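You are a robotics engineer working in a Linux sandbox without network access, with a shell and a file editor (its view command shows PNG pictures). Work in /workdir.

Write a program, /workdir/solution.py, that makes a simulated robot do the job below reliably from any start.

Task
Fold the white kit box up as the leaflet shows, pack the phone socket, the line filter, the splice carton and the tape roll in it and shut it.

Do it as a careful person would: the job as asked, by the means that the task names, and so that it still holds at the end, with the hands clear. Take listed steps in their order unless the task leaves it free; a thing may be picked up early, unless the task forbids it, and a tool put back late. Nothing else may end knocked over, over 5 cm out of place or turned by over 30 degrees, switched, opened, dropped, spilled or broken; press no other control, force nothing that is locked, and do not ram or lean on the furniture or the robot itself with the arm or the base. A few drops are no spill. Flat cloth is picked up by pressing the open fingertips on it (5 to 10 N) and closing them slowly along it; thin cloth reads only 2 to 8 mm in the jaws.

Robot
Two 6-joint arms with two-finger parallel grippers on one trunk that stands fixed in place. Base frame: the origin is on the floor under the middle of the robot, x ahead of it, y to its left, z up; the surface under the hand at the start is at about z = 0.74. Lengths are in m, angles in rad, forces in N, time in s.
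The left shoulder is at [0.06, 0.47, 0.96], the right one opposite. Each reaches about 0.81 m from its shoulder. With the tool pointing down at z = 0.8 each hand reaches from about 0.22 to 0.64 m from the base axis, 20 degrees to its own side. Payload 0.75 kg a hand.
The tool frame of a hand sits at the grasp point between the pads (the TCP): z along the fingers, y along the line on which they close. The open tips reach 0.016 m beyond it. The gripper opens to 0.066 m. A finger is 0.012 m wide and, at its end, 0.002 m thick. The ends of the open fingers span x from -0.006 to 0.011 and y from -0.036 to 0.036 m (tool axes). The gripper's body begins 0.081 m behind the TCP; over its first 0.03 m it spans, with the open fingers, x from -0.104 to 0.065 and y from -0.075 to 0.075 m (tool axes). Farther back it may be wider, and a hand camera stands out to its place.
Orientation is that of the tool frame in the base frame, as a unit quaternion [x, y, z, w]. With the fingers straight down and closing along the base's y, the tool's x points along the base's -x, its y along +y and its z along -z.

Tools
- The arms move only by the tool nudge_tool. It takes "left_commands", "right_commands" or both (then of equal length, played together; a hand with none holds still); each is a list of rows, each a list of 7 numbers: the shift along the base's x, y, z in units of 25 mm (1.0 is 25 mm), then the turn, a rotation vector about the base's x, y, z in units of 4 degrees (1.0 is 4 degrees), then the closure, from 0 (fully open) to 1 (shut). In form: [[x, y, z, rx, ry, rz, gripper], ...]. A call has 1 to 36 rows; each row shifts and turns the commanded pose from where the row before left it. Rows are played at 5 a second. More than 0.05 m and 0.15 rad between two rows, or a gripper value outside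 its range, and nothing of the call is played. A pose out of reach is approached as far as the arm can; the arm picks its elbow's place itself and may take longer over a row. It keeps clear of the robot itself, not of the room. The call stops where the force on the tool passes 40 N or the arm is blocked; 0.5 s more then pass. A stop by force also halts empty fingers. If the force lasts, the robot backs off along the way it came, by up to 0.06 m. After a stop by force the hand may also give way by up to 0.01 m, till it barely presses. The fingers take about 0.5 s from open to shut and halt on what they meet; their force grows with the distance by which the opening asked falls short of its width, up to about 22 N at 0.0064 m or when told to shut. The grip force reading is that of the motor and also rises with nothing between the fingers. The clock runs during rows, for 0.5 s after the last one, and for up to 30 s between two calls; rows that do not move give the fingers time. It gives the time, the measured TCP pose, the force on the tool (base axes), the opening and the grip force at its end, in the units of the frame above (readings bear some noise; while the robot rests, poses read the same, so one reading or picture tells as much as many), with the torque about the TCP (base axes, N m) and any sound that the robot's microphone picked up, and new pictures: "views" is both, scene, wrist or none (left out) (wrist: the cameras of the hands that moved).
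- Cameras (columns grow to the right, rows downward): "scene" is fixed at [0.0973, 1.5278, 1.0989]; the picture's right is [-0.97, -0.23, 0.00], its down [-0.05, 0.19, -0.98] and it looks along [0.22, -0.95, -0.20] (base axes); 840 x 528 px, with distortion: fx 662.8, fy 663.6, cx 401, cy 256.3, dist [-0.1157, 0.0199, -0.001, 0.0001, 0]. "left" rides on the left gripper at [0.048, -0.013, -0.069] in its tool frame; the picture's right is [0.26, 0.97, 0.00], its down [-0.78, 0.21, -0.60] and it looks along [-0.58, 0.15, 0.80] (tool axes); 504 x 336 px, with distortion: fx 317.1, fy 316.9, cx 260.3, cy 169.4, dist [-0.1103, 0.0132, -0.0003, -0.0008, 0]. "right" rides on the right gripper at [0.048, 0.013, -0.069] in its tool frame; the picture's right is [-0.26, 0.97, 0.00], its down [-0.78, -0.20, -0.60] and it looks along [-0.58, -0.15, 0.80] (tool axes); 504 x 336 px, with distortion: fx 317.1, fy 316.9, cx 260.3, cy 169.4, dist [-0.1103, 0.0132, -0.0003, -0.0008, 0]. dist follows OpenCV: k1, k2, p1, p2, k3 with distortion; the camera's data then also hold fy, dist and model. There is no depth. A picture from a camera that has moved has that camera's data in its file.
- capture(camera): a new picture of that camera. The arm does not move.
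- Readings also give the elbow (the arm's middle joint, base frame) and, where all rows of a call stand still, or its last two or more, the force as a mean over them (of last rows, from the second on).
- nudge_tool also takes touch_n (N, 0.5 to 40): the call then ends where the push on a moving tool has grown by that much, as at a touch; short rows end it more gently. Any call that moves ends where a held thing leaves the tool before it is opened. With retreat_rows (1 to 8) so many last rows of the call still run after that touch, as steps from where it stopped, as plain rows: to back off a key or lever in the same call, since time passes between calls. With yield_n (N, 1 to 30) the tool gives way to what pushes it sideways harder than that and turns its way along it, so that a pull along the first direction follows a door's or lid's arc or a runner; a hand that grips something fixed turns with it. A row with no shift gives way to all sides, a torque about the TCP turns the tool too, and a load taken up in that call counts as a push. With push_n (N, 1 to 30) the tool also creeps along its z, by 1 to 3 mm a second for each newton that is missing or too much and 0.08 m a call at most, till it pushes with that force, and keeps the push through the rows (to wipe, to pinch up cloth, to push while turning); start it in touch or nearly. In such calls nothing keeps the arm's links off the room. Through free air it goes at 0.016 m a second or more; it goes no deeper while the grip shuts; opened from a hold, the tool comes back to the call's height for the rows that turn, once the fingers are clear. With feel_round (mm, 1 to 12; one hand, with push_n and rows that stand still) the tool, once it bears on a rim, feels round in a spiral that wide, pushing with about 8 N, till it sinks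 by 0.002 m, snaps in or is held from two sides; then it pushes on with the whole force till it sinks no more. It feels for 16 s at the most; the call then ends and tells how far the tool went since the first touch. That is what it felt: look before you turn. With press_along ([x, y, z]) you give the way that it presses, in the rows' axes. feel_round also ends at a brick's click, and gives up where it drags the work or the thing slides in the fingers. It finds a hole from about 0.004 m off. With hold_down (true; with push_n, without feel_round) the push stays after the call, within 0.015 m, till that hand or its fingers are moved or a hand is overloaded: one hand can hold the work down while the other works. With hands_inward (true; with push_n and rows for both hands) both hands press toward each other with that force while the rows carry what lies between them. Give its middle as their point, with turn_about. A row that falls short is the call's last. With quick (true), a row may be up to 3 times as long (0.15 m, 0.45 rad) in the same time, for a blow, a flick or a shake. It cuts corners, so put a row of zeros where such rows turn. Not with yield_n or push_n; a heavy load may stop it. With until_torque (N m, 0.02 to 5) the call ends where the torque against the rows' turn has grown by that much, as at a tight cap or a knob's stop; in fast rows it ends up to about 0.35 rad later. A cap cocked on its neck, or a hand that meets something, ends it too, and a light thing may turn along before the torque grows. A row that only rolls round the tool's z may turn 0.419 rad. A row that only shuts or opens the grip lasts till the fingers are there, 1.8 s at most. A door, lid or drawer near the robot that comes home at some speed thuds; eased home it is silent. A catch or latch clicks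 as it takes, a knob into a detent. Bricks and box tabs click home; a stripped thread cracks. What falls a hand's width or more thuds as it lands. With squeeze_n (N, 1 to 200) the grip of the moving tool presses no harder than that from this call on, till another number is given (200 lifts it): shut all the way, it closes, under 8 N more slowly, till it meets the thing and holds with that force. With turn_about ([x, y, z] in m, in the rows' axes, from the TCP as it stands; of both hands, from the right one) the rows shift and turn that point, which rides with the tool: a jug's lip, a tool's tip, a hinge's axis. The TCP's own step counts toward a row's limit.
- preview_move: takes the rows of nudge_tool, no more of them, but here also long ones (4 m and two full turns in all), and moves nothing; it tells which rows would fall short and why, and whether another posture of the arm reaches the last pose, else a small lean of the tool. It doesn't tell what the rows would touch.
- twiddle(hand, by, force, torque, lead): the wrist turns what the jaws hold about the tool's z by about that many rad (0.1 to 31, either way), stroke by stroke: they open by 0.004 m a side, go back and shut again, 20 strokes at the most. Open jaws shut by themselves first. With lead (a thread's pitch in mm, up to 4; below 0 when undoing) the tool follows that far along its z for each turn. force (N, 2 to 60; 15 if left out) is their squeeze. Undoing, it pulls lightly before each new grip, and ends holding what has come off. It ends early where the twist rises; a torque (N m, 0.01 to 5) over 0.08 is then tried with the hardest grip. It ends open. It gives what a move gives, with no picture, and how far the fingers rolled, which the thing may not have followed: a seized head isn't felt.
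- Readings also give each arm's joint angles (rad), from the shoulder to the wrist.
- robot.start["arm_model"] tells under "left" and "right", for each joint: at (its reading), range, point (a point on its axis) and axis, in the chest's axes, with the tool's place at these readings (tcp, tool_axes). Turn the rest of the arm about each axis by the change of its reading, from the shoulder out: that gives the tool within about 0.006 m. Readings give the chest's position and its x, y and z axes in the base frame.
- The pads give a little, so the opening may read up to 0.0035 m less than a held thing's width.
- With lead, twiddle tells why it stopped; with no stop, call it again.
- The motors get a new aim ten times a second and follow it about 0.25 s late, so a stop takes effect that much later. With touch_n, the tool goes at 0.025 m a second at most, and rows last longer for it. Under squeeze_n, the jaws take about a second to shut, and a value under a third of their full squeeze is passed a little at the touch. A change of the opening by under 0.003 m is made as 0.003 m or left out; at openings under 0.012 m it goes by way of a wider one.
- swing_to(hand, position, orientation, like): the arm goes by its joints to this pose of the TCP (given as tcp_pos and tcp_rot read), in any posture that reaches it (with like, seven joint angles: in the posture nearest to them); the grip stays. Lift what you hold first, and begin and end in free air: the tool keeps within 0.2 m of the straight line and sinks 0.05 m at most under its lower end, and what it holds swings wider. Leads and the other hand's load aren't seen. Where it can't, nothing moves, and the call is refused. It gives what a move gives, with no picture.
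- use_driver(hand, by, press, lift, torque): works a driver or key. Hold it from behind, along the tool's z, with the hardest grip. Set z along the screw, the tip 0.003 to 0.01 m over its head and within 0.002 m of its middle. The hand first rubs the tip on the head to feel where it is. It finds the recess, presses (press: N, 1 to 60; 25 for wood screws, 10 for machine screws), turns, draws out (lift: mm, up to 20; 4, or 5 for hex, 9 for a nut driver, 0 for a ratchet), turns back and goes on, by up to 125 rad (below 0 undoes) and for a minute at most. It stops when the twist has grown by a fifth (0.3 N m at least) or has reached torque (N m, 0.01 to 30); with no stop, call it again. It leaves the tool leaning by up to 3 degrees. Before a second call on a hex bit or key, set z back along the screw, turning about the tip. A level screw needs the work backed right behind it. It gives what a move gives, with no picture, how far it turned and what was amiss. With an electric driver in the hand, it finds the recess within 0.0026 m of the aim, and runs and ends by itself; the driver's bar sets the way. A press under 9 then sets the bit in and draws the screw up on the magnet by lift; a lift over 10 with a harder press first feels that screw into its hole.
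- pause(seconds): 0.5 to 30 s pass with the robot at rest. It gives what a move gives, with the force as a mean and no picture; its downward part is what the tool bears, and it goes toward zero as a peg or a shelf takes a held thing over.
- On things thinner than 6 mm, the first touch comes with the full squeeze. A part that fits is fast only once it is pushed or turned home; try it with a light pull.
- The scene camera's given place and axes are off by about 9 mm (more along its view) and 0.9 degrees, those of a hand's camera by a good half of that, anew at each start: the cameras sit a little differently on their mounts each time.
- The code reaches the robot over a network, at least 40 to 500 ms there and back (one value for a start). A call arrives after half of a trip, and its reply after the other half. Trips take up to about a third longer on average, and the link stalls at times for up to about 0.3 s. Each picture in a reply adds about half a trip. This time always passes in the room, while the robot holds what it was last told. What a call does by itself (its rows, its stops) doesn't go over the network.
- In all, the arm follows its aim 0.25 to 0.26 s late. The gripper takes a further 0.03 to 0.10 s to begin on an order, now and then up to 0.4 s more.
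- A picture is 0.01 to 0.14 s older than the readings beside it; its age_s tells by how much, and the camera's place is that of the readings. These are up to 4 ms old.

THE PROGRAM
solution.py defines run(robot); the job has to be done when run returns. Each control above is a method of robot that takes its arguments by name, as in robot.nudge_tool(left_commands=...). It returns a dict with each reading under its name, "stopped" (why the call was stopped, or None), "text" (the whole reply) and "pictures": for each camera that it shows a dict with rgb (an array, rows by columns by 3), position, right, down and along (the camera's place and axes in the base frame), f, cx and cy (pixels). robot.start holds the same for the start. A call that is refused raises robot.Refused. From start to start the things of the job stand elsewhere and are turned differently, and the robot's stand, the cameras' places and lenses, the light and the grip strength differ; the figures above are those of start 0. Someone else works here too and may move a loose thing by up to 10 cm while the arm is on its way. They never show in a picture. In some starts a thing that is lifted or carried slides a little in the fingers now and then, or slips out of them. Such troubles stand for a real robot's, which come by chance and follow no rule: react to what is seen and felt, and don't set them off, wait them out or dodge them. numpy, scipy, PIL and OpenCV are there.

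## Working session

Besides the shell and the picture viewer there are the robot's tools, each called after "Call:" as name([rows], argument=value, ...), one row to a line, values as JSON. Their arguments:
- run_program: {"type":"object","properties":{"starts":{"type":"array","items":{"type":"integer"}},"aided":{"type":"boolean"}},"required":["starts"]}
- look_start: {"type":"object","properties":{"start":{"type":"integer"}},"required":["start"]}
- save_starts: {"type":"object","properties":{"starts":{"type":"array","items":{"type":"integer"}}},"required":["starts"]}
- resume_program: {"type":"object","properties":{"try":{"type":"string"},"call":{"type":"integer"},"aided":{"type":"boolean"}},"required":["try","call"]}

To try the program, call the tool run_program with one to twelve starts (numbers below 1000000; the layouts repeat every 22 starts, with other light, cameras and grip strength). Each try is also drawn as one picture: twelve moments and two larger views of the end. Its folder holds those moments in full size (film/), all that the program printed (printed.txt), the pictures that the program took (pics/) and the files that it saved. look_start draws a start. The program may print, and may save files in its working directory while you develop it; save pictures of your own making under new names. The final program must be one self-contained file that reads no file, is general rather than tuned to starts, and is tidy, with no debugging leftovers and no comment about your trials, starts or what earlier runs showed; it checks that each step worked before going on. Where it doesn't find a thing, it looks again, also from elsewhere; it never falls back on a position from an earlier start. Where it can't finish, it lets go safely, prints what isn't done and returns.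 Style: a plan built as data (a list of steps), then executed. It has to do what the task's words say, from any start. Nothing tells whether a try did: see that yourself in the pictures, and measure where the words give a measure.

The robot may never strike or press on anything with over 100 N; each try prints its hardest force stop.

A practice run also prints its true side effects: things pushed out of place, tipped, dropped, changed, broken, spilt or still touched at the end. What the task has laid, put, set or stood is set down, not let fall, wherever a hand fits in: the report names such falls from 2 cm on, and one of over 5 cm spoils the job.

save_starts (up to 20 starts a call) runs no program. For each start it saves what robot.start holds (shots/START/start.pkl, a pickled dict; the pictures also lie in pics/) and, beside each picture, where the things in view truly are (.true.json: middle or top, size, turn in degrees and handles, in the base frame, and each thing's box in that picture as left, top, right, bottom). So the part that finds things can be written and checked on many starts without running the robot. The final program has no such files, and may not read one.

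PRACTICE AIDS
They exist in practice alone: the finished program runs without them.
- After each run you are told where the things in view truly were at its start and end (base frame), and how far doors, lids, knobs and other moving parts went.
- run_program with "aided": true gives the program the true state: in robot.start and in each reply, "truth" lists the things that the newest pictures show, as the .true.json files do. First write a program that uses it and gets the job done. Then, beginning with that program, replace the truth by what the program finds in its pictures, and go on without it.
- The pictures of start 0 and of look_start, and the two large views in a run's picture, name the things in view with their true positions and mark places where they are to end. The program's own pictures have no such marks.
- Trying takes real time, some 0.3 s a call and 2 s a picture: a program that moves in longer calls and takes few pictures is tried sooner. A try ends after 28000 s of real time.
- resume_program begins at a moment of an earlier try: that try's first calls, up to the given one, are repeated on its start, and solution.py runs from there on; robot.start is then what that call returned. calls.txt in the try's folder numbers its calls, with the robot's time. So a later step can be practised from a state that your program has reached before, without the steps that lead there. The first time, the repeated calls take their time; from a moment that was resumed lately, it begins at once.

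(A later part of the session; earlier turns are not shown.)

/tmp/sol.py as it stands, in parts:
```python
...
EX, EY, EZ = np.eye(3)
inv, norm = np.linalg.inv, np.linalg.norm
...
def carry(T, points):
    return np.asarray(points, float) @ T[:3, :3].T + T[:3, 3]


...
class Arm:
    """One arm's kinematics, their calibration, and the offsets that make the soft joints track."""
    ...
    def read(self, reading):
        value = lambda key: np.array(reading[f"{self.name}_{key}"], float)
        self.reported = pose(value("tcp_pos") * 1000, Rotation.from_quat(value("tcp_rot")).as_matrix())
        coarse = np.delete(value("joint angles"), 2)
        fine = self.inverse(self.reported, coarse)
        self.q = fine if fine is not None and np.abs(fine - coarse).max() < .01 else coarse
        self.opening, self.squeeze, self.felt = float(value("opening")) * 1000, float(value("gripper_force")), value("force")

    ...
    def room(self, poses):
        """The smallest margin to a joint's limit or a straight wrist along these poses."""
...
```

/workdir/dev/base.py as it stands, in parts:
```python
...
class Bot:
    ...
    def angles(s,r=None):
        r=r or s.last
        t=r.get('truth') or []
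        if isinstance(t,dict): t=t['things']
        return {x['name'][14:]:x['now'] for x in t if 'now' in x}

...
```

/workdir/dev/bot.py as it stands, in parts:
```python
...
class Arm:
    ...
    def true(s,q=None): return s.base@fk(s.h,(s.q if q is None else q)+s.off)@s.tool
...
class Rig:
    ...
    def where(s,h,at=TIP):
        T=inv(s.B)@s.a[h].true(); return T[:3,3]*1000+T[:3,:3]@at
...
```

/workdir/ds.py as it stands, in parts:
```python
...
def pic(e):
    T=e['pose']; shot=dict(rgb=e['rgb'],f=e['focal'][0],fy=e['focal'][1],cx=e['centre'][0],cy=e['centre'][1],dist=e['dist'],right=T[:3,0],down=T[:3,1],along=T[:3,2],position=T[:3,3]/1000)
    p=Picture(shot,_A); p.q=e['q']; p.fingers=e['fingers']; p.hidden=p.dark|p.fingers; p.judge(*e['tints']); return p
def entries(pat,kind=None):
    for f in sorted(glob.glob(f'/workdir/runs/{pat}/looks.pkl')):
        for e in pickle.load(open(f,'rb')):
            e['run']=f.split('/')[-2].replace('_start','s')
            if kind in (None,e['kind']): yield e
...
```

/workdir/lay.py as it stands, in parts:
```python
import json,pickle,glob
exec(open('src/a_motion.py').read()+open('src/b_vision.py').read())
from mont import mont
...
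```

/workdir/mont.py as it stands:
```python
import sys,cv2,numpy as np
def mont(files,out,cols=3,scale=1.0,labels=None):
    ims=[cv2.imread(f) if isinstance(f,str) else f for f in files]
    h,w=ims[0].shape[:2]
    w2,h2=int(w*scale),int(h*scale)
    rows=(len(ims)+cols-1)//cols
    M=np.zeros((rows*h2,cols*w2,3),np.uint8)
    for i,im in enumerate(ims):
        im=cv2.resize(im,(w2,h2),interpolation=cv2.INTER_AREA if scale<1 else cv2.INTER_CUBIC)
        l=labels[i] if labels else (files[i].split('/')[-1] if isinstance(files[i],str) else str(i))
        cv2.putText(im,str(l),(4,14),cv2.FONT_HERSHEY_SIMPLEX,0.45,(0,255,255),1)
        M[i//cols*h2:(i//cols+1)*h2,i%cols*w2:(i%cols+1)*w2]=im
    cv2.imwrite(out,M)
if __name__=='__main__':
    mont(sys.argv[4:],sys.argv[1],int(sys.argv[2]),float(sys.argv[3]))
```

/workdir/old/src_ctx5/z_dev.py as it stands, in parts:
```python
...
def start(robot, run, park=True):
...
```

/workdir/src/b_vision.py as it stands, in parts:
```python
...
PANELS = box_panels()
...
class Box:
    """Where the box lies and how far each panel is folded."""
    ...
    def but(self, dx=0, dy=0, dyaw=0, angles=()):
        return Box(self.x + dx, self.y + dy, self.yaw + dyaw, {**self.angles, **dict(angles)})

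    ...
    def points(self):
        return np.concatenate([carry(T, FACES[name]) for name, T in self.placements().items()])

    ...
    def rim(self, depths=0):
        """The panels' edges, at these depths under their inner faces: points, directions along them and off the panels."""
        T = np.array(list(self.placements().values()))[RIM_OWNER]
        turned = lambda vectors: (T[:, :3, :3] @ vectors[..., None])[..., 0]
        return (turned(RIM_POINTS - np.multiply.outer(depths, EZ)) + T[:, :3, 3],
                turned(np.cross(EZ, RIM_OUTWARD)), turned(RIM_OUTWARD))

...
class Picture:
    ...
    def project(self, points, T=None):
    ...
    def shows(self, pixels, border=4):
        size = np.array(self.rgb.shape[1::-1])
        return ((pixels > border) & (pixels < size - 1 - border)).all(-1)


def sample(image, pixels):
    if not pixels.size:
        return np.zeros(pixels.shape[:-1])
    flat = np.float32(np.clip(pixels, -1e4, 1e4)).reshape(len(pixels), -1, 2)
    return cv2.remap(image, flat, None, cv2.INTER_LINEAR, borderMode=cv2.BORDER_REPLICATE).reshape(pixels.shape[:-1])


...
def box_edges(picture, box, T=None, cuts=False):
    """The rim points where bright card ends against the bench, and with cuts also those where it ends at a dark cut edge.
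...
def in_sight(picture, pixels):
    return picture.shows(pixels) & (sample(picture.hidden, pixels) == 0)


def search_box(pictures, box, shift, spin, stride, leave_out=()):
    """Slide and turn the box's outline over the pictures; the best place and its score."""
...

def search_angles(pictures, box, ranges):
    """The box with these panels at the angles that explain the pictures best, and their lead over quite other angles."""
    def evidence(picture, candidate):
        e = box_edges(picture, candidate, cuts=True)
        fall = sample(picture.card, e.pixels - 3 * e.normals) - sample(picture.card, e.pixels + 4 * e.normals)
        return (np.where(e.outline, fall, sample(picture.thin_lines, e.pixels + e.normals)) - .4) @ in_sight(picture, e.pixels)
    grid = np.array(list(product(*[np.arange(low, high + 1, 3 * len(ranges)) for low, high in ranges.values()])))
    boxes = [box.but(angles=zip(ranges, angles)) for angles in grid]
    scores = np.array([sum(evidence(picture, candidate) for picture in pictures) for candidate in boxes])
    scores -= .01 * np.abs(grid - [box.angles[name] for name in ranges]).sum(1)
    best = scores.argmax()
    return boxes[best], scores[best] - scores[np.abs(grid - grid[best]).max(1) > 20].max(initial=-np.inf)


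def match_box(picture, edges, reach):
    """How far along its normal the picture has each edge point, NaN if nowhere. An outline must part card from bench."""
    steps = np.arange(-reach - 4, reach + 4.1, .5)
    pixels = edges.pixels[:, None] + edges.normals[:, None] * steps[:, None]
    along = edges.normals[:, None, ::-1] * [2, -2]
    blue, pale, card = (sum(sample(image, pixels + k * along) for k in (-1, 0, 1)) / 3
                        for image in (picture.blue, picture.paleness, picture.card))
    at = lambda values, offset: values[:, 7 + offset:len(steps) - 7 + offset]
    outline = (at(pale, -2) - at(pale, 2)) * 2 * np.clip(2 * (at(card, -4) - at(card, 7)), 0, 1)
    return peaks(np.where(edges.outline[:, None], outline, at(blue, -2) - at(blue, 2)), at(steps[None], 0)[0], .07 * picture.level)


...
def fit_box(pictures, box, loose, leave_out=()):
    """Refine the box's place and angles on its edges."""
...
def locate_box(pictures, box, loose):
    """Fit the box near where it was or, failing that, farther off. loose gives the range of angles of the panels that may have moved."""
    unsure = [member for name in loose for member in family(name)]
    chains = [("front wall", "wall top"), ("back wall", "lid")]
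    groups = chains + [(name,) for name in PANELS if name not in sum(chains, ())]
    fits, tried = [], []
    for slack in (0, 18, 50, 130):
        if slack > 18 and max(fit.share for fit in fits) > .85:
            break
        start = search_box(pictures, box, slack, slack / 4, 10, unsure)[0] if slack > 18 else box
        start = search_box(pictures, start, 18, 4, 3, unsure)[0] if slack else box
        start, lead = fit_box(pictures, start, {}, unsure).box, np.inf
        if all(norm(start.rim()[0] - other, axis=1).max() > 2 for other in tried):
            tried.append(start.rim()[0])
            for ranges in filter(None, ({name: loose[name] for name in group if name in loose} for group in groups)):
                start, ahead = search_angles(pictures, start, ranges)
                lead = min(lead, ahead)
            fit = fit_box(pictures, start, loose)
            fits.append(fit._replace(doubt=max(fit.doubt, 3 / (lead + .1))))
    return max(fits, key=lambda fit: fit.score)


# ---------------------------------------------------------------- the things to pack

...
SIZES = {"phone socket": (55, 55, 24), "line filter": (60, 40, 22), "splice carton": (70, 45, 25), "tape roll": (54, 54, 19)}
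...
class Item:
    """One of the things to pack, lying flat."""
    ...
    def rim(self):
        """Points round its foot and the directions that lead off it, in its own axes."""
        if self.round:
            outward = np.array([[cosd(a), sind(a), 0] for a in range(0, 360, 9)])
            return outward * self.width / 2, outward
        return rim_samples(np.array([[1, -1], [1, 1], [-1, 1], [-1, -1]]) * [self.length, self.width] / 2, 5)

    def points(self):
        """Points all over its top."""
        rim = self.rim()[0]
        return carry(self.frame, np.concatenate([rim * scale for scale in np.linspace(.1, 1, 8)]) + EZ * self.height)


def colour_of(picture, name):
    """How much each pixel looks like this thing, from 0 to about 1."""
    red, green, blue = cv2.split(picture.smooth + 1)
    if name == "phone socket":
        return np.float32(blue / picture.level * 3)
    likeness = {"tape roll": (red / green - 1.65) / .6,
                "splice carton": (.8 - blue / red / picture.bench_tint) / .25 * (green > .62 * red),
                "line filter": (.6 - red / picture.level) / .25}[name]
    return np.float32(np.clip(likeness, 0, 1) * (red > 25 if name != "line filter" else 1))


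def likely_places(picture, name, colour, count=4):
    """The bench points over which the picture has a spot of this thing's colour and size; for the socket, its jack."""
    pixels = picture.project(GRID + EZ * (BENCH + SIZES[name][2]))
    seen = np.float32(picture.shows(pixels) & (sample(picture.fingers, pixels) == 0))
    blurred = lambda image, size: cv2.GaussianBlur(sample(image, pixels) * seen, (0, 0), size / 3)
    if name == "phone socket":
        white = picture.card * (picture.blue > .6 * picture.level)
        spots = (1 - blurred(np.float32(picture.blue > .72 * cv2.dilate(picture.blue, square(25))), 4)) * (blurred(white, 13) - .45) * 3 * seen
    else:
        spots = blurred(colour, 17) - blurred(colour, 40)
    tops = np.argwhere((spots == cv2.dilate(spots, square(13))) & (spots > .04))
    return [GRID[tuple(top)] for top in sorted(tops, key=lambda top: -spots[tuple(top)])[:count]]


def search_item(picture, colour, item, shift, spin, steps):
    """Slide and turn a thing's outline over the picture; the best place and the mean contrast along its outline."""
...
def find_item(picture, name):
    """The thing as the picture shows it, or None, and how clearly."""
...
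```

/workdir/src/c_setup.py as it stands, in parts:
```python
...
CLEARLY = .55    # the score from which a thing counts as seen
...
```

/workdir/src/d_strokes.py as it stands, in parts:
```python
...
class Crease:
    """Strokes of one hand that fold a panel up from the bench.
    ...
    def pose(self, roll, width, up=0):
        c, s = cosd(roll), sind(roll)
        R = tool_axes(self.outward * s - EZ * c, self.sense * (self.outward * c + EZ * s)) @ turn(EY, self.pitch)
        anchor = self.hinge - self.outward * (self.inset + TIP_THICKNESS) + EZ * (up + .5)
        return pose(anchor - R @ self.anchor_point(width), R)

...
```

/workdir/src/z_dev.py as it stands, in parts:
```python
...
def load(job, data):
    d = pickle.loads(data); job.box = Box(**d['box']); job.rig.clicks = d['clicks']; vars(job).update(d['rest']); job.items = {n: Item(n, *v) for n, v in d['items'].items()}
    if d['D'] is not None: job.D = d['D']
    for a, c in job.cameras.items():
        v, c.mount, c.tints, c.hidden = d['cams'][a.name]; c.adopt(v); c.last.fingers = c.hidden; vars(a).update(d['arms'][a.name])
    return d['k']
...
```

View /workdir/v/a.png

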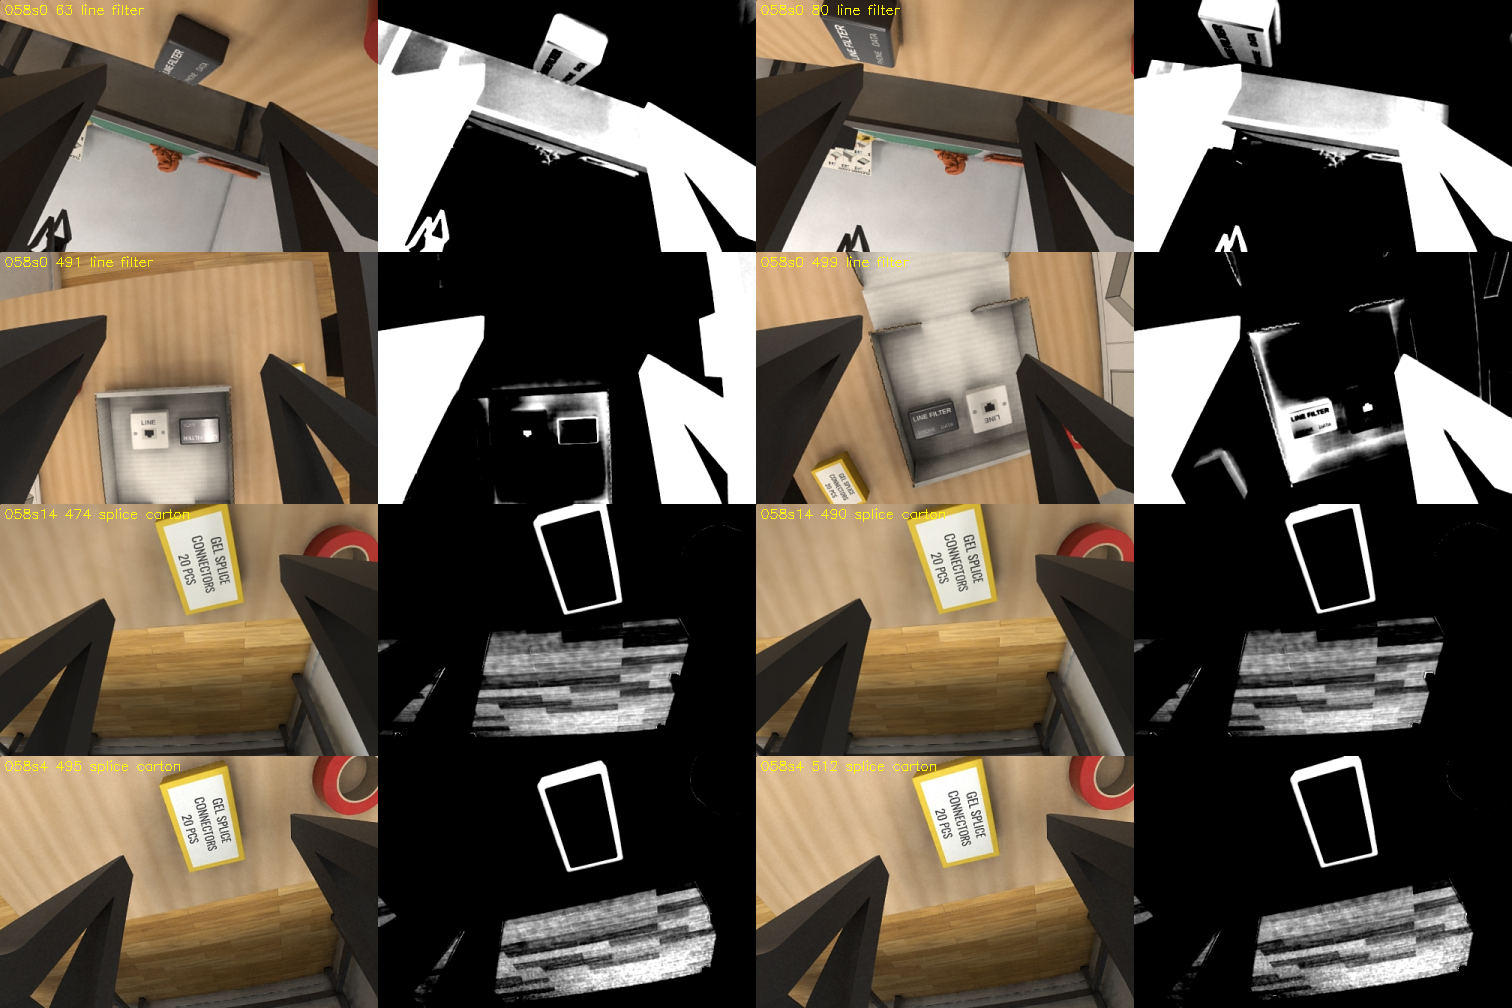

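```bash
cd /workdir && python3 - <<'E'
import pickle,numpy as np,glob,json
for run in ('0','4','14'):
    L=pickle.load(open(f'runs/058_start{run}/log.pkl','rb')); last={}
    for i,(n,k,r) in enumerate(L):
        for t in r.get('truth',[]):
            if t['name'] in('splice carton','tape roll','line filter','phone socket'):
                c=np.array(t['centre'])*1000
                if t['name'] not in last or np.linalg.norm(c-last[t['name']])>12:
                    if i<(450 if run!='0' else 104) or t['name'] not in last or run=='0' and t['name']=='splice carton': print(run,i,t['name'][:6],c.round().tolist(),t['yaw'],end=' | ')
                    last[t['name']]=c
    print()
for s in range(22):
    T={}
    for f in glob.glob(f'shots/{s}/pics/*.true.json'):
        j=json.load(open(f))
        for t in (j if isinstance(j,list) else j.get('things',j)): T[t['name']]=t
    print(s,*[f"{n[:4]}{T[n]['centre'][0]*1000:.0f},{T[n]['centre'][1]*1000:.0f}" for n in ('phone socket','line filter','splice carton','tape roll') if n in T],end=' | ')
E
```

```text
0 0 phone  [381.0, 15.0, 752.0] -127.0 | 0 0 line f [464.0, -51.0, 751.0] 79.0 | 0 0 splice [352.0, 113.0, 752.0] -99.0 | 0 0 tape r [558.0, 56.0, 749.0] -12.0 | 0 58 phone  [559.0, 513.0, 768.0] -120.0 | 0 59 phone  [571.0, 546.0, 768.0] -119.0 | 0 61 phone  [571.0, 545.0, 752.0] -119.0 | 0 75 tape r [598.0, 17.0, 763.0] -42.0 | 0 76 tape r [599.0, 16.0, 750.0] -42.0 | 0 80 line f [412.0, -20.0, 751.0] 79.0 | 0 81 line f [397.0, -11.0, 751.0] 80.0 | 0 94 line f [646.0, 460.0, 772.0] 119.0 | 0 95 line f [655.0, 476.0, 773.0] 120.0 | 0 97 line f [657.0, 474.0, 756.0] 121.0 | 0 102 splice [277.0, 67.0, 752.0] -89.0 | 0 143 splice [260.0, 66.0, 752.0] -85.0 | 
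4 0 phone  [303.0, -153.0, 752.0] -78.0 | 4 0 line f [388.0, -164.0, 751.0] 77.0 | 4 0 splice [464.0, -142.0, 752.0] -90.0 | 4 0 tape r [576.0, -137.0, 749.0] -141.0 | 
14 0 phone  [322.0, -235.0, 752.0] -99.0 | 14 0 line f [441.0, -206.0, 751.0] -88.0 | 14 0 splice [549.0, -219.0, 752.0] -80.0 | 14 0 tape r [652.0, -230.0, 749.0] -173.0 | 14 436 phone  [351.0, -8.0, 789.0] -90.0 | 14 437 phone  [351.0, -8.0, 753.0] -90.0 | 14 445 phone  [469.0, 126.0, 821.0] -175.0 | 14 447 phone  [470.0, 126.0, 754.0] -175.0 | 
```

```bash
cd /workdir && sed -n '/^c19 /,/^c50 /p' runs/058_start3/trace.txt | cut -c1-120 | sed 's/ crease:[0-9]*//'; grep -n -A14 "def drag" -r old dev 2>/dev/null | head -40 | cut -c1-200; cat an33.py | head -20; cat fake.py | head -70
```

```text
c19 t69 seat:1190 lift:1202 l[-113,67,76]e[0,2,-2] w66.0/66 g0 F3 | -0.1,-0.1,-0.0 
c20 t71 seat:1191 lift:1202 l[-115,69,8]e[-2,3,2] w66.0/66 g0 F4 | -0.1,-0.1,-0.0 
c21 t72 settle:368 seat:1192 l[-115,69,3]e[-2,3,-3] w66.0/66 g0 F8 | -0.1,-0.1,-0.0 
c22 t73 settle:368 seat:1192 l[-112,64,6]e[1,-1,0] w66.0/66 g0 F9 | -0.1,-0.1,-0.0 
c23 t74 seat:1193 lift:1202 l[-112,64,1]e[1,-1,-1] w65.8/66 g0 F18 | -0.4,0.1,0.1 
c24 t76 lift:1203 l[-113,64,1]e[-1,-2,-1] w63.7/56 g4 F20 | -1.8,0.2,0.0 
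c25 t80 lift:1211 l[-107,63,13]e[2,-3,-3] w61.6/55 g6 F22 | -0.5,-0.9,0.1 LS28
c26 t81 lift:1211 l[-96,61,22]e[4,-4,-3] w57.7/51 g5 F21 | 1.9,-2.1,0.7 LS55
c27 t85 release:1223 lift:1216 l[-113,62,72]e[1,-4,0] w66.0/66 g0 F11 | 14.9,-5.3,0.1 LS22
c28 t89 picture_from:1015 view:1028 l[-129,68,208]e[-1,1,0] w66.0/66 g0 F14 | 14.9,-5.3,0.1 LS22
c29 t94 seat:1190 lift:1202 l[-108,66,80]e[1,0,2] w66.0/66 g0 F11 | 1.2,0.9,0.5 LS22
c30 t95 seat:1191 lift:1202 l[-108,67,8]e[1,1,1] w66.0/66 g0 F8 | 1.2,0.9,0.5 LS22
c31 t96 settle:368 seat:1192 l[-107,67,8]e[2,1,1] w66.0/66 g0 F7 | 1.2,0.9,0.5 LS22
c32 t97 settle:368 seat:1192 l[-110,65,7]e[-1,-1,0] w66.0/66 g0 F10 | 1.2,0.9,0.5 LS22
c33 t99 seat:1193 lift:1202 l[-110,66,1]e[-1,0,-2] w66.0/66 g0 F21 | 1.2,0.9,0.5 LS22
c34 t101 lift:1203 l[-108,66,1]e[0,1,-2] w60.1/56 g5 F21 | 0.5,1.9,0.5 LS22
c35 t104 lift:1211 l[-96,64,18]e[0,-2,-2] w49.4/44 g4 F18 | 1.9,0.8,1.1 LS72
c36 t107 release:1223 lift:1216 l[-113,64,71]e[-2,-2,-2] w65.5/66 g0 F10 | 12.6,-0.5,0.9 LS34
c37 t112 picture_from:1015 view:1028 l[-120,77,178]e[-2,3,-11] w65.5/66 g0 F5 | 12.6,-0.5,0.9 LS34
c38 t116 seat:1190 lift:1202 l[-103,65,78]e[1,0,1] w65.5/66 g0 F3 | 1.4,1.1,0.2 LS34
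c39 t117 seat:1191 lift:1202 l[-104,67,6]e[0,1,-1] w65.5/66 g0 F9 | 1.4,1.1,0.2 LS34
c40 t119 seat:1193 lift:1202 l[-103,68,1]e[0,2,-2] w65.5/66 g0 F21 | 1.6,1.0,0.4 LS34
c41 t121 lift:1203 l[-100,69,1]e[2,3,-2] w55.4/56 g4 F16 | 0.6,1.6,0.4 LS42
c42 t124 lift:1211 l[-82,67,13]e[4,2,-4] w35.4/35 g0 F20 | 1.3,1.3,0.5 LS101
c43 t127 release:1223 lift:1216 l[-105,65,74]e[0,-1,1] w66.0/66 g0 F11 | 3.9,0.3,0.6 LS50
c44 t130 picture_from:1015 view:1028 l[-184,112,157]e[0,-1,2] w66.0/66 g0 F5 | 4.0,0.3,0.6 LS50
c45 t133 seat:1190 fold:1242 l[-93,68,78]e[2,2,0] w66.0/66 g0 F3 | 1.2,-0.1,0.4 LS50
c46 t135 seat:1191 fold:1242 l[-94,66,7]e[1,0,-1] w66.0/68 g0 F9 | 1.2,-0.1,0.4 LS50
c47 t136 settle:368 seat:1192 l[-94,67,7]e[1,1,-1] w66.0/68 g0 F11 | 1.2,-0.1,0.4 LS50
c48 t137 settle:368 seat:1192 l[-96,66,8]e[-1,0,0] w66.0/68 g0 F11 | 1.2,-0.1,0.4 LS50
c49 t138 seat:1193 fold:1242 l[-96,68,2]e[-1,2,-2] w66.0/68 g0 F17 | 1.2,-0.1,0.4 LS50
c50 t141 fold:1245 l[-82,67,3]e[-3,1,-2] w36.9/36 g0 F22 | 1.2,-0.1,0.4 LS80
old/src_ctx5/e_fold.py:172:def drag_held(job, arm, goal):
old/src_ctx5/e_fold.py-173-    """Slide the box by the wall that this hand pinches."""
old/src_ctx5/e_fold.py-174-    hold = inv(job.box.frame) @ arm.true_pose(arm.aim)
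old/src_ctx5/e_fold.py-175-    job.rig.move(arm, pose(EZ * 1.5) @ job.box.frame @ hold, pose(EZ * 1.5) @ goal.frame @ hold, goal.frame @ hold, Via(), step=12)
old/src_ctx5/e_fold.py-176-    job.rig.settle(arm)
old/src_ctx5/e_fold.py-177-    job.box = goal
old/src_ctx5/e_fold.py-178-    job.rig.move(arm, Via(force=-EZ * 12, rows=2))
old/src_ctx5/e_fold.py-179-
old/src_ctx5/e_fold.py-180-
old/src_ctx5/e_fold.py-181-def lift_lid(job, arm):
old/src_ctx5/e_fold.py-182-    """Pinch a wing and take the lid up till the back wall stands."""
old/src_ctx5/e_fold.py-183-    rig, box = job.rig, job.box
old/src_ctx5/e_fold.py-184-
old/src_ctx5/e_fold.py-185-    def at(wall, lid, up=0):
old/src_ctx5/e_fold.py-186-        T = box.but(angles={"back wall": wall, "lid": lid}).placements()["lid"]
--
dev/e_fold_active.py:172:def drag_held(job, arm, goal):
dev/e_fold_active.py-173-    """Slide the box by the wall that this hand pinches."""
dev/e_fold_active.py-174-    hold = inv(job.box.frame) @ arm.true_pose(arm.aim)
dev/e_fold_active.py-175-    job.rig.move(arm, pose(EZ * 1.5) @ job.box.frame @ hold, pose(EZ * 1.5) @ goal.frame @ hold, goal.frame @ hold, Via(), step=12)
dev/e_fold_active.py-176-    job.rig.settle(arm)
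dev/e_fold_active.py-177-    job.box = goal
dev/e_fold_active.py-178-    job.rig.move(arm, Via(force=-EZ * 12, rows=2))
dev/e_fold_active.py-179-
dev/e_fold_active.py-180-
dev/e_fold_active.py-181-def lift_lid(job, arm):
dev/e_fold_active.py-182-    """Pinch a wing and take the lid up till the back wall stands."""
dev/e_fold_active.py-183-    rig, box = job.rig, job.box
dev/e_fold_active.py-184-
dev/e_fold_active.py-185-    def at(wall, lid, up=0):
dev/e_fold_active.py-186-        T = box.but(angles={"back wall": wall, "lid": lid}).placements()["lid"]
--
dev/lib.py:16:def drag(g,goal,h='left',at=(0,30,0),N=9):
dev/lib.py-17-    at=np.array(at,float)
dev/lib.py-18-    for i in range(4):
dev/lib.py-19-        fresh(g); D=inv(g.B)@goal; e=D[:3,3]*1000; yaw=np.degrees(logr(D[:3,:3])[2])
dev/lib.py-20-        if np.linalg.norm(e)<6 and abs(yaw)<1.5: break
dev/lib.py-21-        g.go(h,(g.P(at+UPV*70,R0),66),g.P(at+UPV*8,R0),squeeze_n=200)
dev/lib.py-22-        p=e+D[:3,:3]@at; f=unit(p-at)*N*.4
dev/lib.py-23-        g.go(h,(g.P(at,R0),66,None,2),(None,None,[0,0,-N],2),(None,None,f+[0,0,-N],1),g.P(p,D[:3,:3]@R0),(None,None,None,2),(None,None,[0,0,0],2),g.P(p+UPV*70,D[:3,:3]@R0),step=12,turn=.
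exec(open('ds.py').read())
import json
class J: pass
for s in range(22):
    d=pickle.load(open(f'shots/{s}/start.pkl','rb')); t=json.load(open(f'/workdir/shots/{s}/pics/000_scene.true.json')); t=t['things'] if isinstance(t,dict) else t
    b=[x for x in t if x['name']=='white kit box'][0]; j=J(); j.rig=None; j.box=Box(b['centre'][0]*1000,b['centre'][1]*1000,b['yaw']); a=Arm('left',d); o=[]
    for rest in (0,50):
        c=Crease(j,a,'left side',rest); o.append(f"{c.sense} {c.pitch} top{c.top} y{carry(inv(j.box.frame),c.hinge)[1]:.0f} room {a.room([c.pose(0,60,75)]+[c.pose(r,50) for r in np.linspace(0,c.top,12)]):.2f}")
    print(s,o)
j.box=CREASING_PLACE
for n in CREASES:
    o=[]
    for rest in (0,65):
        c=Crease(j,a,n,rest); o.append(f"{c.sense} {c.pitch} top{c.top} y{carry(inv(j.box.frame),c.hinge)[1]:.0f} room {a.room([c.pose(0,60,75)]+[c.pose(r,50) for r in np.linspace(0,c.top,12)]):.2f}")
    print(n,o)
# kinematic dry run without pictures: python3 fake.py START   (runs solution.py in /tmp/fSTART)
import sys,os,pickle,json,glob
os.environ['START']=sys.argv[1]; os.environ['FAKE']='1'; D_=f'/tmp/f{sys.argv[1]}'; os.makedirs(D_,exist_ok=True); os.chdir(D_); exec(compile(open(os.environ.get('SOL','/workdir/solution.py')).read(),'/workdir/solution.py','exec'))
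TRUE={}
for f in glob.glob(f'/workdir/shots/{START%22}/pics/*.true.json'):
    t=json.load(open(f)); TRUE.update({x['name']:x for x in (t['things'] if isinstance(t,dict) else t)})
WORLD={n:Item(n,TRUE[n]['centre'][0]*1000,TRUE[n]['centre'][1]*1000,TRUE[n]['yaw']) for n in SIZES if n in TRUE}
HID=pickle.load(open('/workdir/runs/033_start14/cal.pkl','rb'))['cams']
def frames():
    f=sys._getframe(1)
    while f: yield f; f=f.f_back
class Fake:
    Refused=type('Refused',(Exception,),{})
    def __init__(s):
        s.d=pickle.load(open(f'/workdir/shots/{START%22}/start.pkl','rb')); s.arm={h:Arm(h,s.d) for h in SIDE}; s.q={h:a.q for h,a in s.arm.items()}; s.T={h:a.forward(a.q) for h,a in s.arm.items()}
        s.shot=s.d.pop('pictures'); s.t=0; s.S={h:200 for h in SIDE}; s.start=dict(s.rep(),pictures=s.shot)
    def rep(s,pics=(),text=''):
        d=dict(s.d,text=text,stopped=None,time_s=s.t)
        for h in SIDE: T=s.arm[h].forward(s.q[h]); d[h+'_tcp_pos']=T[:3,3]/1000; d[h+'_tcp_rot']=Rotation.from_matrix(T[:3,:3]).as_quat(); d[h+'_joint angles']=np.insert(s.q[h],2,0)
        d['pictures']={h:s.shot[h] for h in pics}; return d
    def capture(s,camera): return dict(pictures={camera:s.shot[camera]})
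    def swing_to(s,hand,position,orientation,like): s.q[hand]=np.delete(like,2); s.T[hand]=s.arm[hand].forward(s.q[hand]); s.t+=2; return s.rep()
    def nudge_tool(s,**k):
        moved=[h for h in SIDE if h+'_commands' in k]; F={f.f_code.co_name:f for f in frames()}; who=[n for n in F if n not in('nudge_tool','g','call','play','move','travel')][:2]
        for h in moved:
            a=s.arm[h]; Q=[s.q[h]]; s.S[h]=k.get('squeeze_n',s.S[h]); mine=JOB.rig.arms[h]; low=9e9; near=9e9
            for r in k[h+'_commands']:
                r=np.array(r); T=s.T[h]; T=s.T[h]=pose(T[:3,3]+r[:3]*25,expr(np.radians(r[3:6]*4))@T[:3,:3]); q=a.inverse(T,Q[-1]); assert q is not None,'out of reach'; Q.append(q)
                w=min(66,66*(1-r[6])+8*(s.S[h]<100))
                if 'transfer' in F and w<30: w=F['transfer'].f_locals['move'].span
                s.d[h+'_opening']=w/1000; s.d[h+'_gripper_force']=min(s.S[h],22); tips=carry(T,TIP)
                if tips[2]<830: near=min(near,carry(T,-EZ*130)[0],tips[0]-10)
            s.q[h]=mine.aim.copy(); Q=np.array(Q); v=np.abs(np.diff(Q,axis=0)).max(); m=np.abs(Q[:,4]).min()
            if v>.3 or m<.1 or k.get('quick') or near<205: say(f'   ~ {who} {h} n{len(Q)-1} maxstep {v:.2f} min q4 {m:.2f} near {min(near,999):.0f}',k.get('quick',''))
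        s.t+=.2*len(k[moved[0]+'_commands'])+.8
        if 'transfer' in F and 'down' in F['transfer'].f_locals: m=F['transfer'].f_locals['move']; WORLD[m.goal.name]=m.goal
        return s.rep(moved if k.get('views') else (),'heard: click, click' if 'click_tabs' in F else '')
def _add(c,picture,box,slack): c.views.append(0); c.tints=(.96,.6); return True
def _adj(c,box,free): c.misfits=[]; return box
def _ff(c): c.hidden=HID[c.arm.name][3]
Camera.add_view,Camera.adjust,Camera.find_fingers=_add,_adj,_ff
b=TRUE['white kit box']
def find_blank(job): return Box(b['centre'][0]*1000,b['centre'][1]*1000,b['yaw'])
def locate_box(picture,box,loose,slack):
    d=doubt(picture,picture.pose,box,loose)
    if d>4: say(f'  doubt {d:.1f}',[AB[n] for n in loose])
    return box.but(angles={'wall top':min(box.angles['wall top'],8)} if 'wall top' in loose and len(loose)==1 else {}),{}
def find_item(p,name):
    if name not in WORLD: return None,0
    px=p.project(WORLD[name].points()); return WORLD[name],(p.shows(px)&(sample(p.fingers,px)==0)).mean()*.7
def bare_bench(p):
    px=p.project(GRID+EZ*BENCH); return p.shows(px)&(sample(p.fingers,px)==0)&(GRID[...,0]>280)&(GRID[...,0]<600)&(GRID[...,1]>-300)
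Job.note_item=_note
run(Fake()); print(''.join(l[:170].rstrip()+'\n' for l in open('out.txt')))
```

```bash
cd /workdir && cat > an33.py <<'E'
exec(open('ds.py').read())
import json
class J: pass
for s in range(22):
    d=pickle.load(open(f'shots/{s}/start.pkl','rb')); t=json.load(open(f'/workdir/shots/{s}/pics/000_scene.true.json')); t=t['things'] if isinstance(t,dict) else t
    b=[x for x in t if x['name']=='white kit box'][0]; j=J(); j.rig=None; a=Arm('left',d); o=[]
    for rest,dx in ((0,0),(50,30)):
        j.box=Box(b['centre'][0]*1000+dx,b['centre'][1]*1000,b['yaw'])
        c=Crease(j,a,'left side',rest); o.append(f"{c.pitch} t{c.top} r{a.room([c.pose(0,60,75)]+[c.pose(r,50) for r in np.linspace(0,c.top,12)]):.2f} d{norm((c.hinge-a.shoulder)[:2]):.0f}")
    print(s,*o,end=' | ')
E
python3 an33.py
```

```text
0 0 t45 r0.52 d363 0 t45 r0.44 d389 | 1 0 t45 r0.44 d375 0 t45 r0.36 d392 | 2 0 t45 r0.41 d438 0 t45 r0.33 d457 | 3 -28 t45 r0.18 d507 -28 t39 r0.12 d527 | 4 0 t45 r0.28 d424 0 t45 r0.30 d391 | 5 0 t45 r0.34 d452 0 t45 r0.32 d443 | 6 0 t45 r0.32 d416 -12 t45 r0.30 d437 | 7 0 t45 r0.08 d415 -28 t39 r0.03 d453 | 8 0 t45 r0.32 d358 0 t45 r0.24 d366 | 9 -20 t45 r0.29 d437 -28 t45 r0.22 d458 | 10 0 t45 r0.29 d360 0 t45 r0.14 d387 | 11 0 t45 r0.33 d397 0 t45 r0.27 d395 | 12 0 t45 r0.32 d416 -12 t45 r0.29 d439 | 13 0 t45 r0.29 d418 0 t45 r0.29 d392 | 14 0 t45 r0.29 d413 12 t45 r0.26 d432 | 15 -28 t39 r0.14 d472 -28 t39 r-0.11 d494 | 16 0 t45 r0.28 d437 0 t45 r0.32 d398 | 17 0 t45 r0.29 d382 20 t45 r0.28 d386 | 18 0 t45 r0.32 d400 0 t45 r0.26 d400 | 19 0 t45 r0.22 d384 20 t45 r0.08 d416 | 20 0 t45 r0.34 d441 0 t45 r0.33 d428 | 21 -28 t45 r0.09 d474 -28 t39 r-0.00 d494 | 
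```

```bash
cd /workdir && python3 - <<'E'
def sub(path, pairs):
    s=open(path).read()
    for a,b in pairs:
        assert s.count(a)==1,(path,a,s.count(a)); s=s.replace(a,b)
    open(path,'w').write(s)
open('sub.py','w').write('''def sub(path, *pairs):
    s=open(path).read()
    for a,b in zip(pairs[::2],pairs[1::2]):
        assert s.count(a)==1,(path,a,s.count(a)); s=s.replace(a,b)
    open(path,'w').write(s)
def between(path, a, b, new):
    s=open(path).read(); i=s.index(a); j=s.index(b,i) if b else len(s); open(path,'w').write(s[:i]+new+s[j:])
''')
E
python3 - <<'E'
import os; os.chdir('/workdir')
from sub import *
between('src/b_vision.py','def search_angles(','def match_box','''def search_angles(pictures, box, ranges, step, reach=3.5):
    """The box with these panels at the angles that explain the pictures best, and their lead over quite other angles."""
    def evidence(picture, candidate):
        e = box_edges(picture, candidate, cuts=True)
        fall = sample(picture.card, e.pixels - reach * e.normals) - sample(picture.card, e.pixels + reach * e.normals)
        return (np.where(e.outline, fall, sample(picture.thin_lines, e.pixels + e.normals)) - .4) @ in_sight(picture, e.pixels)
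    grid = np.array(list(product(*[np.arange(low, high + 1, step) for low, high in ranges.values()])))
    boxes = [box.but(angles=zip(ranges, angles)) for angles in grid]
    scores = np.array([sum(evidence(picture, candidate) for picture in pictures) for candidate in boxes])
    scores -= .01 * np.abs(grid - [box.angles[name] for name in ranges]).sum(1)
    best = scores.argmax()
    return boxes[best], scores[best] - scores[np.abs(grid - grid[best]).max(1) > 20].max(initial=-np.inf)


def best_angles(pictures, box, loose):
    """Search the loose panels' angles one by one, but a wall's together with that of the panel on it."""
    chains, leads = [("front wall", "wall top"), ("back wall", "lid")], [np.inf]
    for group in chains + [(name,) for name in PANELS if name not in sum(chains, ())]:
        ranges = {name: loose[name] for name in group if name in loose}
        if len(ranges) == 2:
            box, lead = search_angles(pictures, box, ranges, 6, 7)
            box = search_angles(pictures, box, {name: box.angles[name] + np.array([-9, 9]) for name in ranges}, 2)[0]
        elif ranges:
            box, lead = search_angles(pictures, box, ranges, 3)
        leads += [lead] if ranges else []
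    return box, min(leads)


''')
between('src/b_vision.py','    chains = [("front wall", "wall top"), ("back wall", "lid")]\n    groups','# ---------------------------------------------------------------- the things','''    fits, tried = [], []
    for slack in (0, 18, 50, 130):
        if slack > 18 and max(fit.share for fit in fits) > .85:
            break
        start = search_box(pictures, box, slack, slack / 4, 10, unsure)[0] if slack > 18 else box
        start = search_box(pictures, start, 18, 4, 3, unsure)[0] if slack else box
        start = fit_box(pictures, start, {}, unsure).box
        if all(norm(start.rim()[0] - other, axis=1).max() > 2 for other in tried):
            tried.append(start.rim()[0])
            start, lead = best_angles(pictures, start, loose)
            fit = fit_box(pictures, start, loose)
            fits.append(fit._replace(doubt=max(fit.doubt, 3 / (lead + .1))))
    return max(fits, key=lambda fit: fit.score)


''')
between('src/b_vision.py','    likeness = {"tape roll"','def likely_places','''    if name == "line filter":
        return np.float32(np.clip((.85 - red / picture.level) / .3, 0, 2))
    likeness = (red / green - 1.65) / .6 if name == "tape roll" else (.7 - blue / red / picture.bench_tint) / .2 * (green > .62 * red)
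    return np.float32(np.clip(likeness, 0, 1) * (red > 25))


''')
between('src/b_vision.py','def find_item(','def bare_bench','''def find_item(picture, name, known=None):
    """The thing as the picture shows it, or None, and how clearly. It is readily believed to be where it was known to be."""
    colour, found = colour_of(picture, name), [(None, 0)]
    if known:
        item, score = search_item(picture, colour, known, 4, 6, 9)
        found.append((item, score + .2))
    for x, y, _ in likely_places(picture, name, colour):
        item = search_item(picture, colour, Item(name, x, y, 0), *((8, 45, 9) if name == "phone socket" else (33, 90, 17)))[0]
        found.append(search_item(picture, colour, item, 3, 6, 7))
    return max(found, key=lambda pair: pair[1])


''')
sub('src/b_vision.py','def likely_places(picture, name, colour, count=4):','def likely_places(picture, name, colour, count=6):')
E
cat > an45.py <<'E'
exec(open('/workdir/ds.py').read())
from multiprocessing import Pool
ES=list(entries(sys.argv[1],'item'))+list(entries(sys.argv[1],'look'))[::4]
def one(k):
    e=ES[k]; p=pic(e); out=[]
    for n in SIZES:
        v=e['items'].get(n); vis=0; t=None
        if v: t=Item(n,v[0],v[1],v[3]); px=p.project(t.points()); vis=(p.shows(px)&(sample(p.fingers,px)==0)).mean()
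        it,sc=find_item(p,n); d=np.hypot(it.x-t.x,it.y-t.y) if it and t else 999
        out.append((n,f"{e['run'][1:]}c{e['call']}",vis,sc,d))
    return out
with Pool(2) as P: R=sum(P.map(one,range(len(ES))),[])
for n in SIZES:
    r=[x for x in R if x[0]==n]; good=[x[3] for x in r if x[2]>.9 and x[4]<5]
    print(n,len(good),'true',np.percentile(good,[0,10,50]).round(2),'false top',[(x[1],round(float(x[3]),2),round(x[4])) for x in sorted(r,key=lambda x:-x[3]) if x[4]>=5][:4],'missed',[(x[1],round(float(x[3]),2)) for x in r if x[2]>.9 and (x[4]>=5 or x[3]<CLEARLY)])
E
time OMP_NUM_THREADS=1 python3 an45.py '058*'
```

```text
phone socket 16 true [0.65 0.86 0.96] false top [('58s14c561', 0.65, 80), ('58s0c69', 0.47, 553), ('58s0c119', 0.46, 614), ('58s4c487', 0.45, 249)] missed [('58s4c520', 0.43), ('58s14c561', 0.65)]
line filter 31 true [0.64 0.78 0.88] false top [('58s0c500', 0.74, 15), ('58s0c80', 0.71, 7), ('58s0c497', 0.68, 816), ('58s0c63', 0.63, 9)] missed [('58s0c63', 0.63), ('58s0c80', 0.71), ('58s0c86', 0.49), ('58s0c491', 0.61), ('58s0c499', 0.44), ('58s0c500', 0.74), ('58s4c520', 0.34), ('58s14c561', 0.47), ('58s3c69', 0.52), ('58s3c81', 0.58), ('58s4c176', 0.38), ('58s4c455', 0.47)]
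splice carton 23 true [0.58 0.67 0.81] false top [('58s0c87', 0.48, 13), ('58s14c171', 0.47, 76), ('58s14c430', 0.41, 45), ('58s3c69', 0.4, 74)] missed [('58s0c87', 0.48), ('58s14c430', 0.41), ('58s4c66', 0.32), ('58s4c502', 0.19), ('58s4c519', 0.2), ('58s0c158', 0.0), ('58s0c191', 0.38), ('58s0c224', 0.31), ('58s14c171', 0.47), ('58s14c236', 0.37), ('58s14c561', 0.0), ('58s3c69', 0.4), ('58s3c81', 0.38), ('58s4c64', 0.34), ('58s4c455', 0.35)]
tape roll 38 true [0.24 0.58 0.78] false top [('58s14c236', 0.16, 56), ('58s14c171', 0.15, 54), ('58s0c224', 0.1, 49), ('58s14c430', 0.09, 52)] missed [('58s0c500', 0.44), ('58s14c171', 0.15), ('58s14c561', 0.0), ('58s3c69', 0.42), ('58s3c81', 0.32), ('58s4c214', 0.24)]
real	0m57.524s
user	1m39.961s
sys	0m0.338s
```

```bash
cd /workdir && cat > an46.py <<'E'
exec(open('/workdir/ds.py').read())
W=[a.split(':') for a in sys.argv[2:]]; ims=[];lab=[]
for e in entries(sys.argv[1]):
    for w,n in W:
        if w==f"{e['run'][1:]}c{e['call']}":
            n=[k for k in SIZES if k.startswith(n)][0]; p=pic(e); it,sc=find_item(p,n); im=np.ascontiguousarray(p.rgb[...,::-1]).copy(); v=e['items'].get(n)
            for i,c in ((it,(0,0,255)),(v and Item(n,v[0],v[1],v[3]),(0,255,0))):
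                if i:
                    for q in p.project(carry(i.frame,i.rim()[0]+EZ*i.height)): cv2.circle(im,tuple(map(int,np.round(q))),1,c,-1)
            ims.append(im); lab.append(f'{w} {n} {sc:.2f}')
mont(ims,'v/a.png',3,1.1,lab)
E
python3 an46.py '058*' 58s0c500:li 58s0c497:li 58s0c86:li 58s0c491:li 58s4c66:sp 58s4c502:sp 58s0c87:sp 58s4c520:li 58s0c63:li
```

```text
(no output)
```

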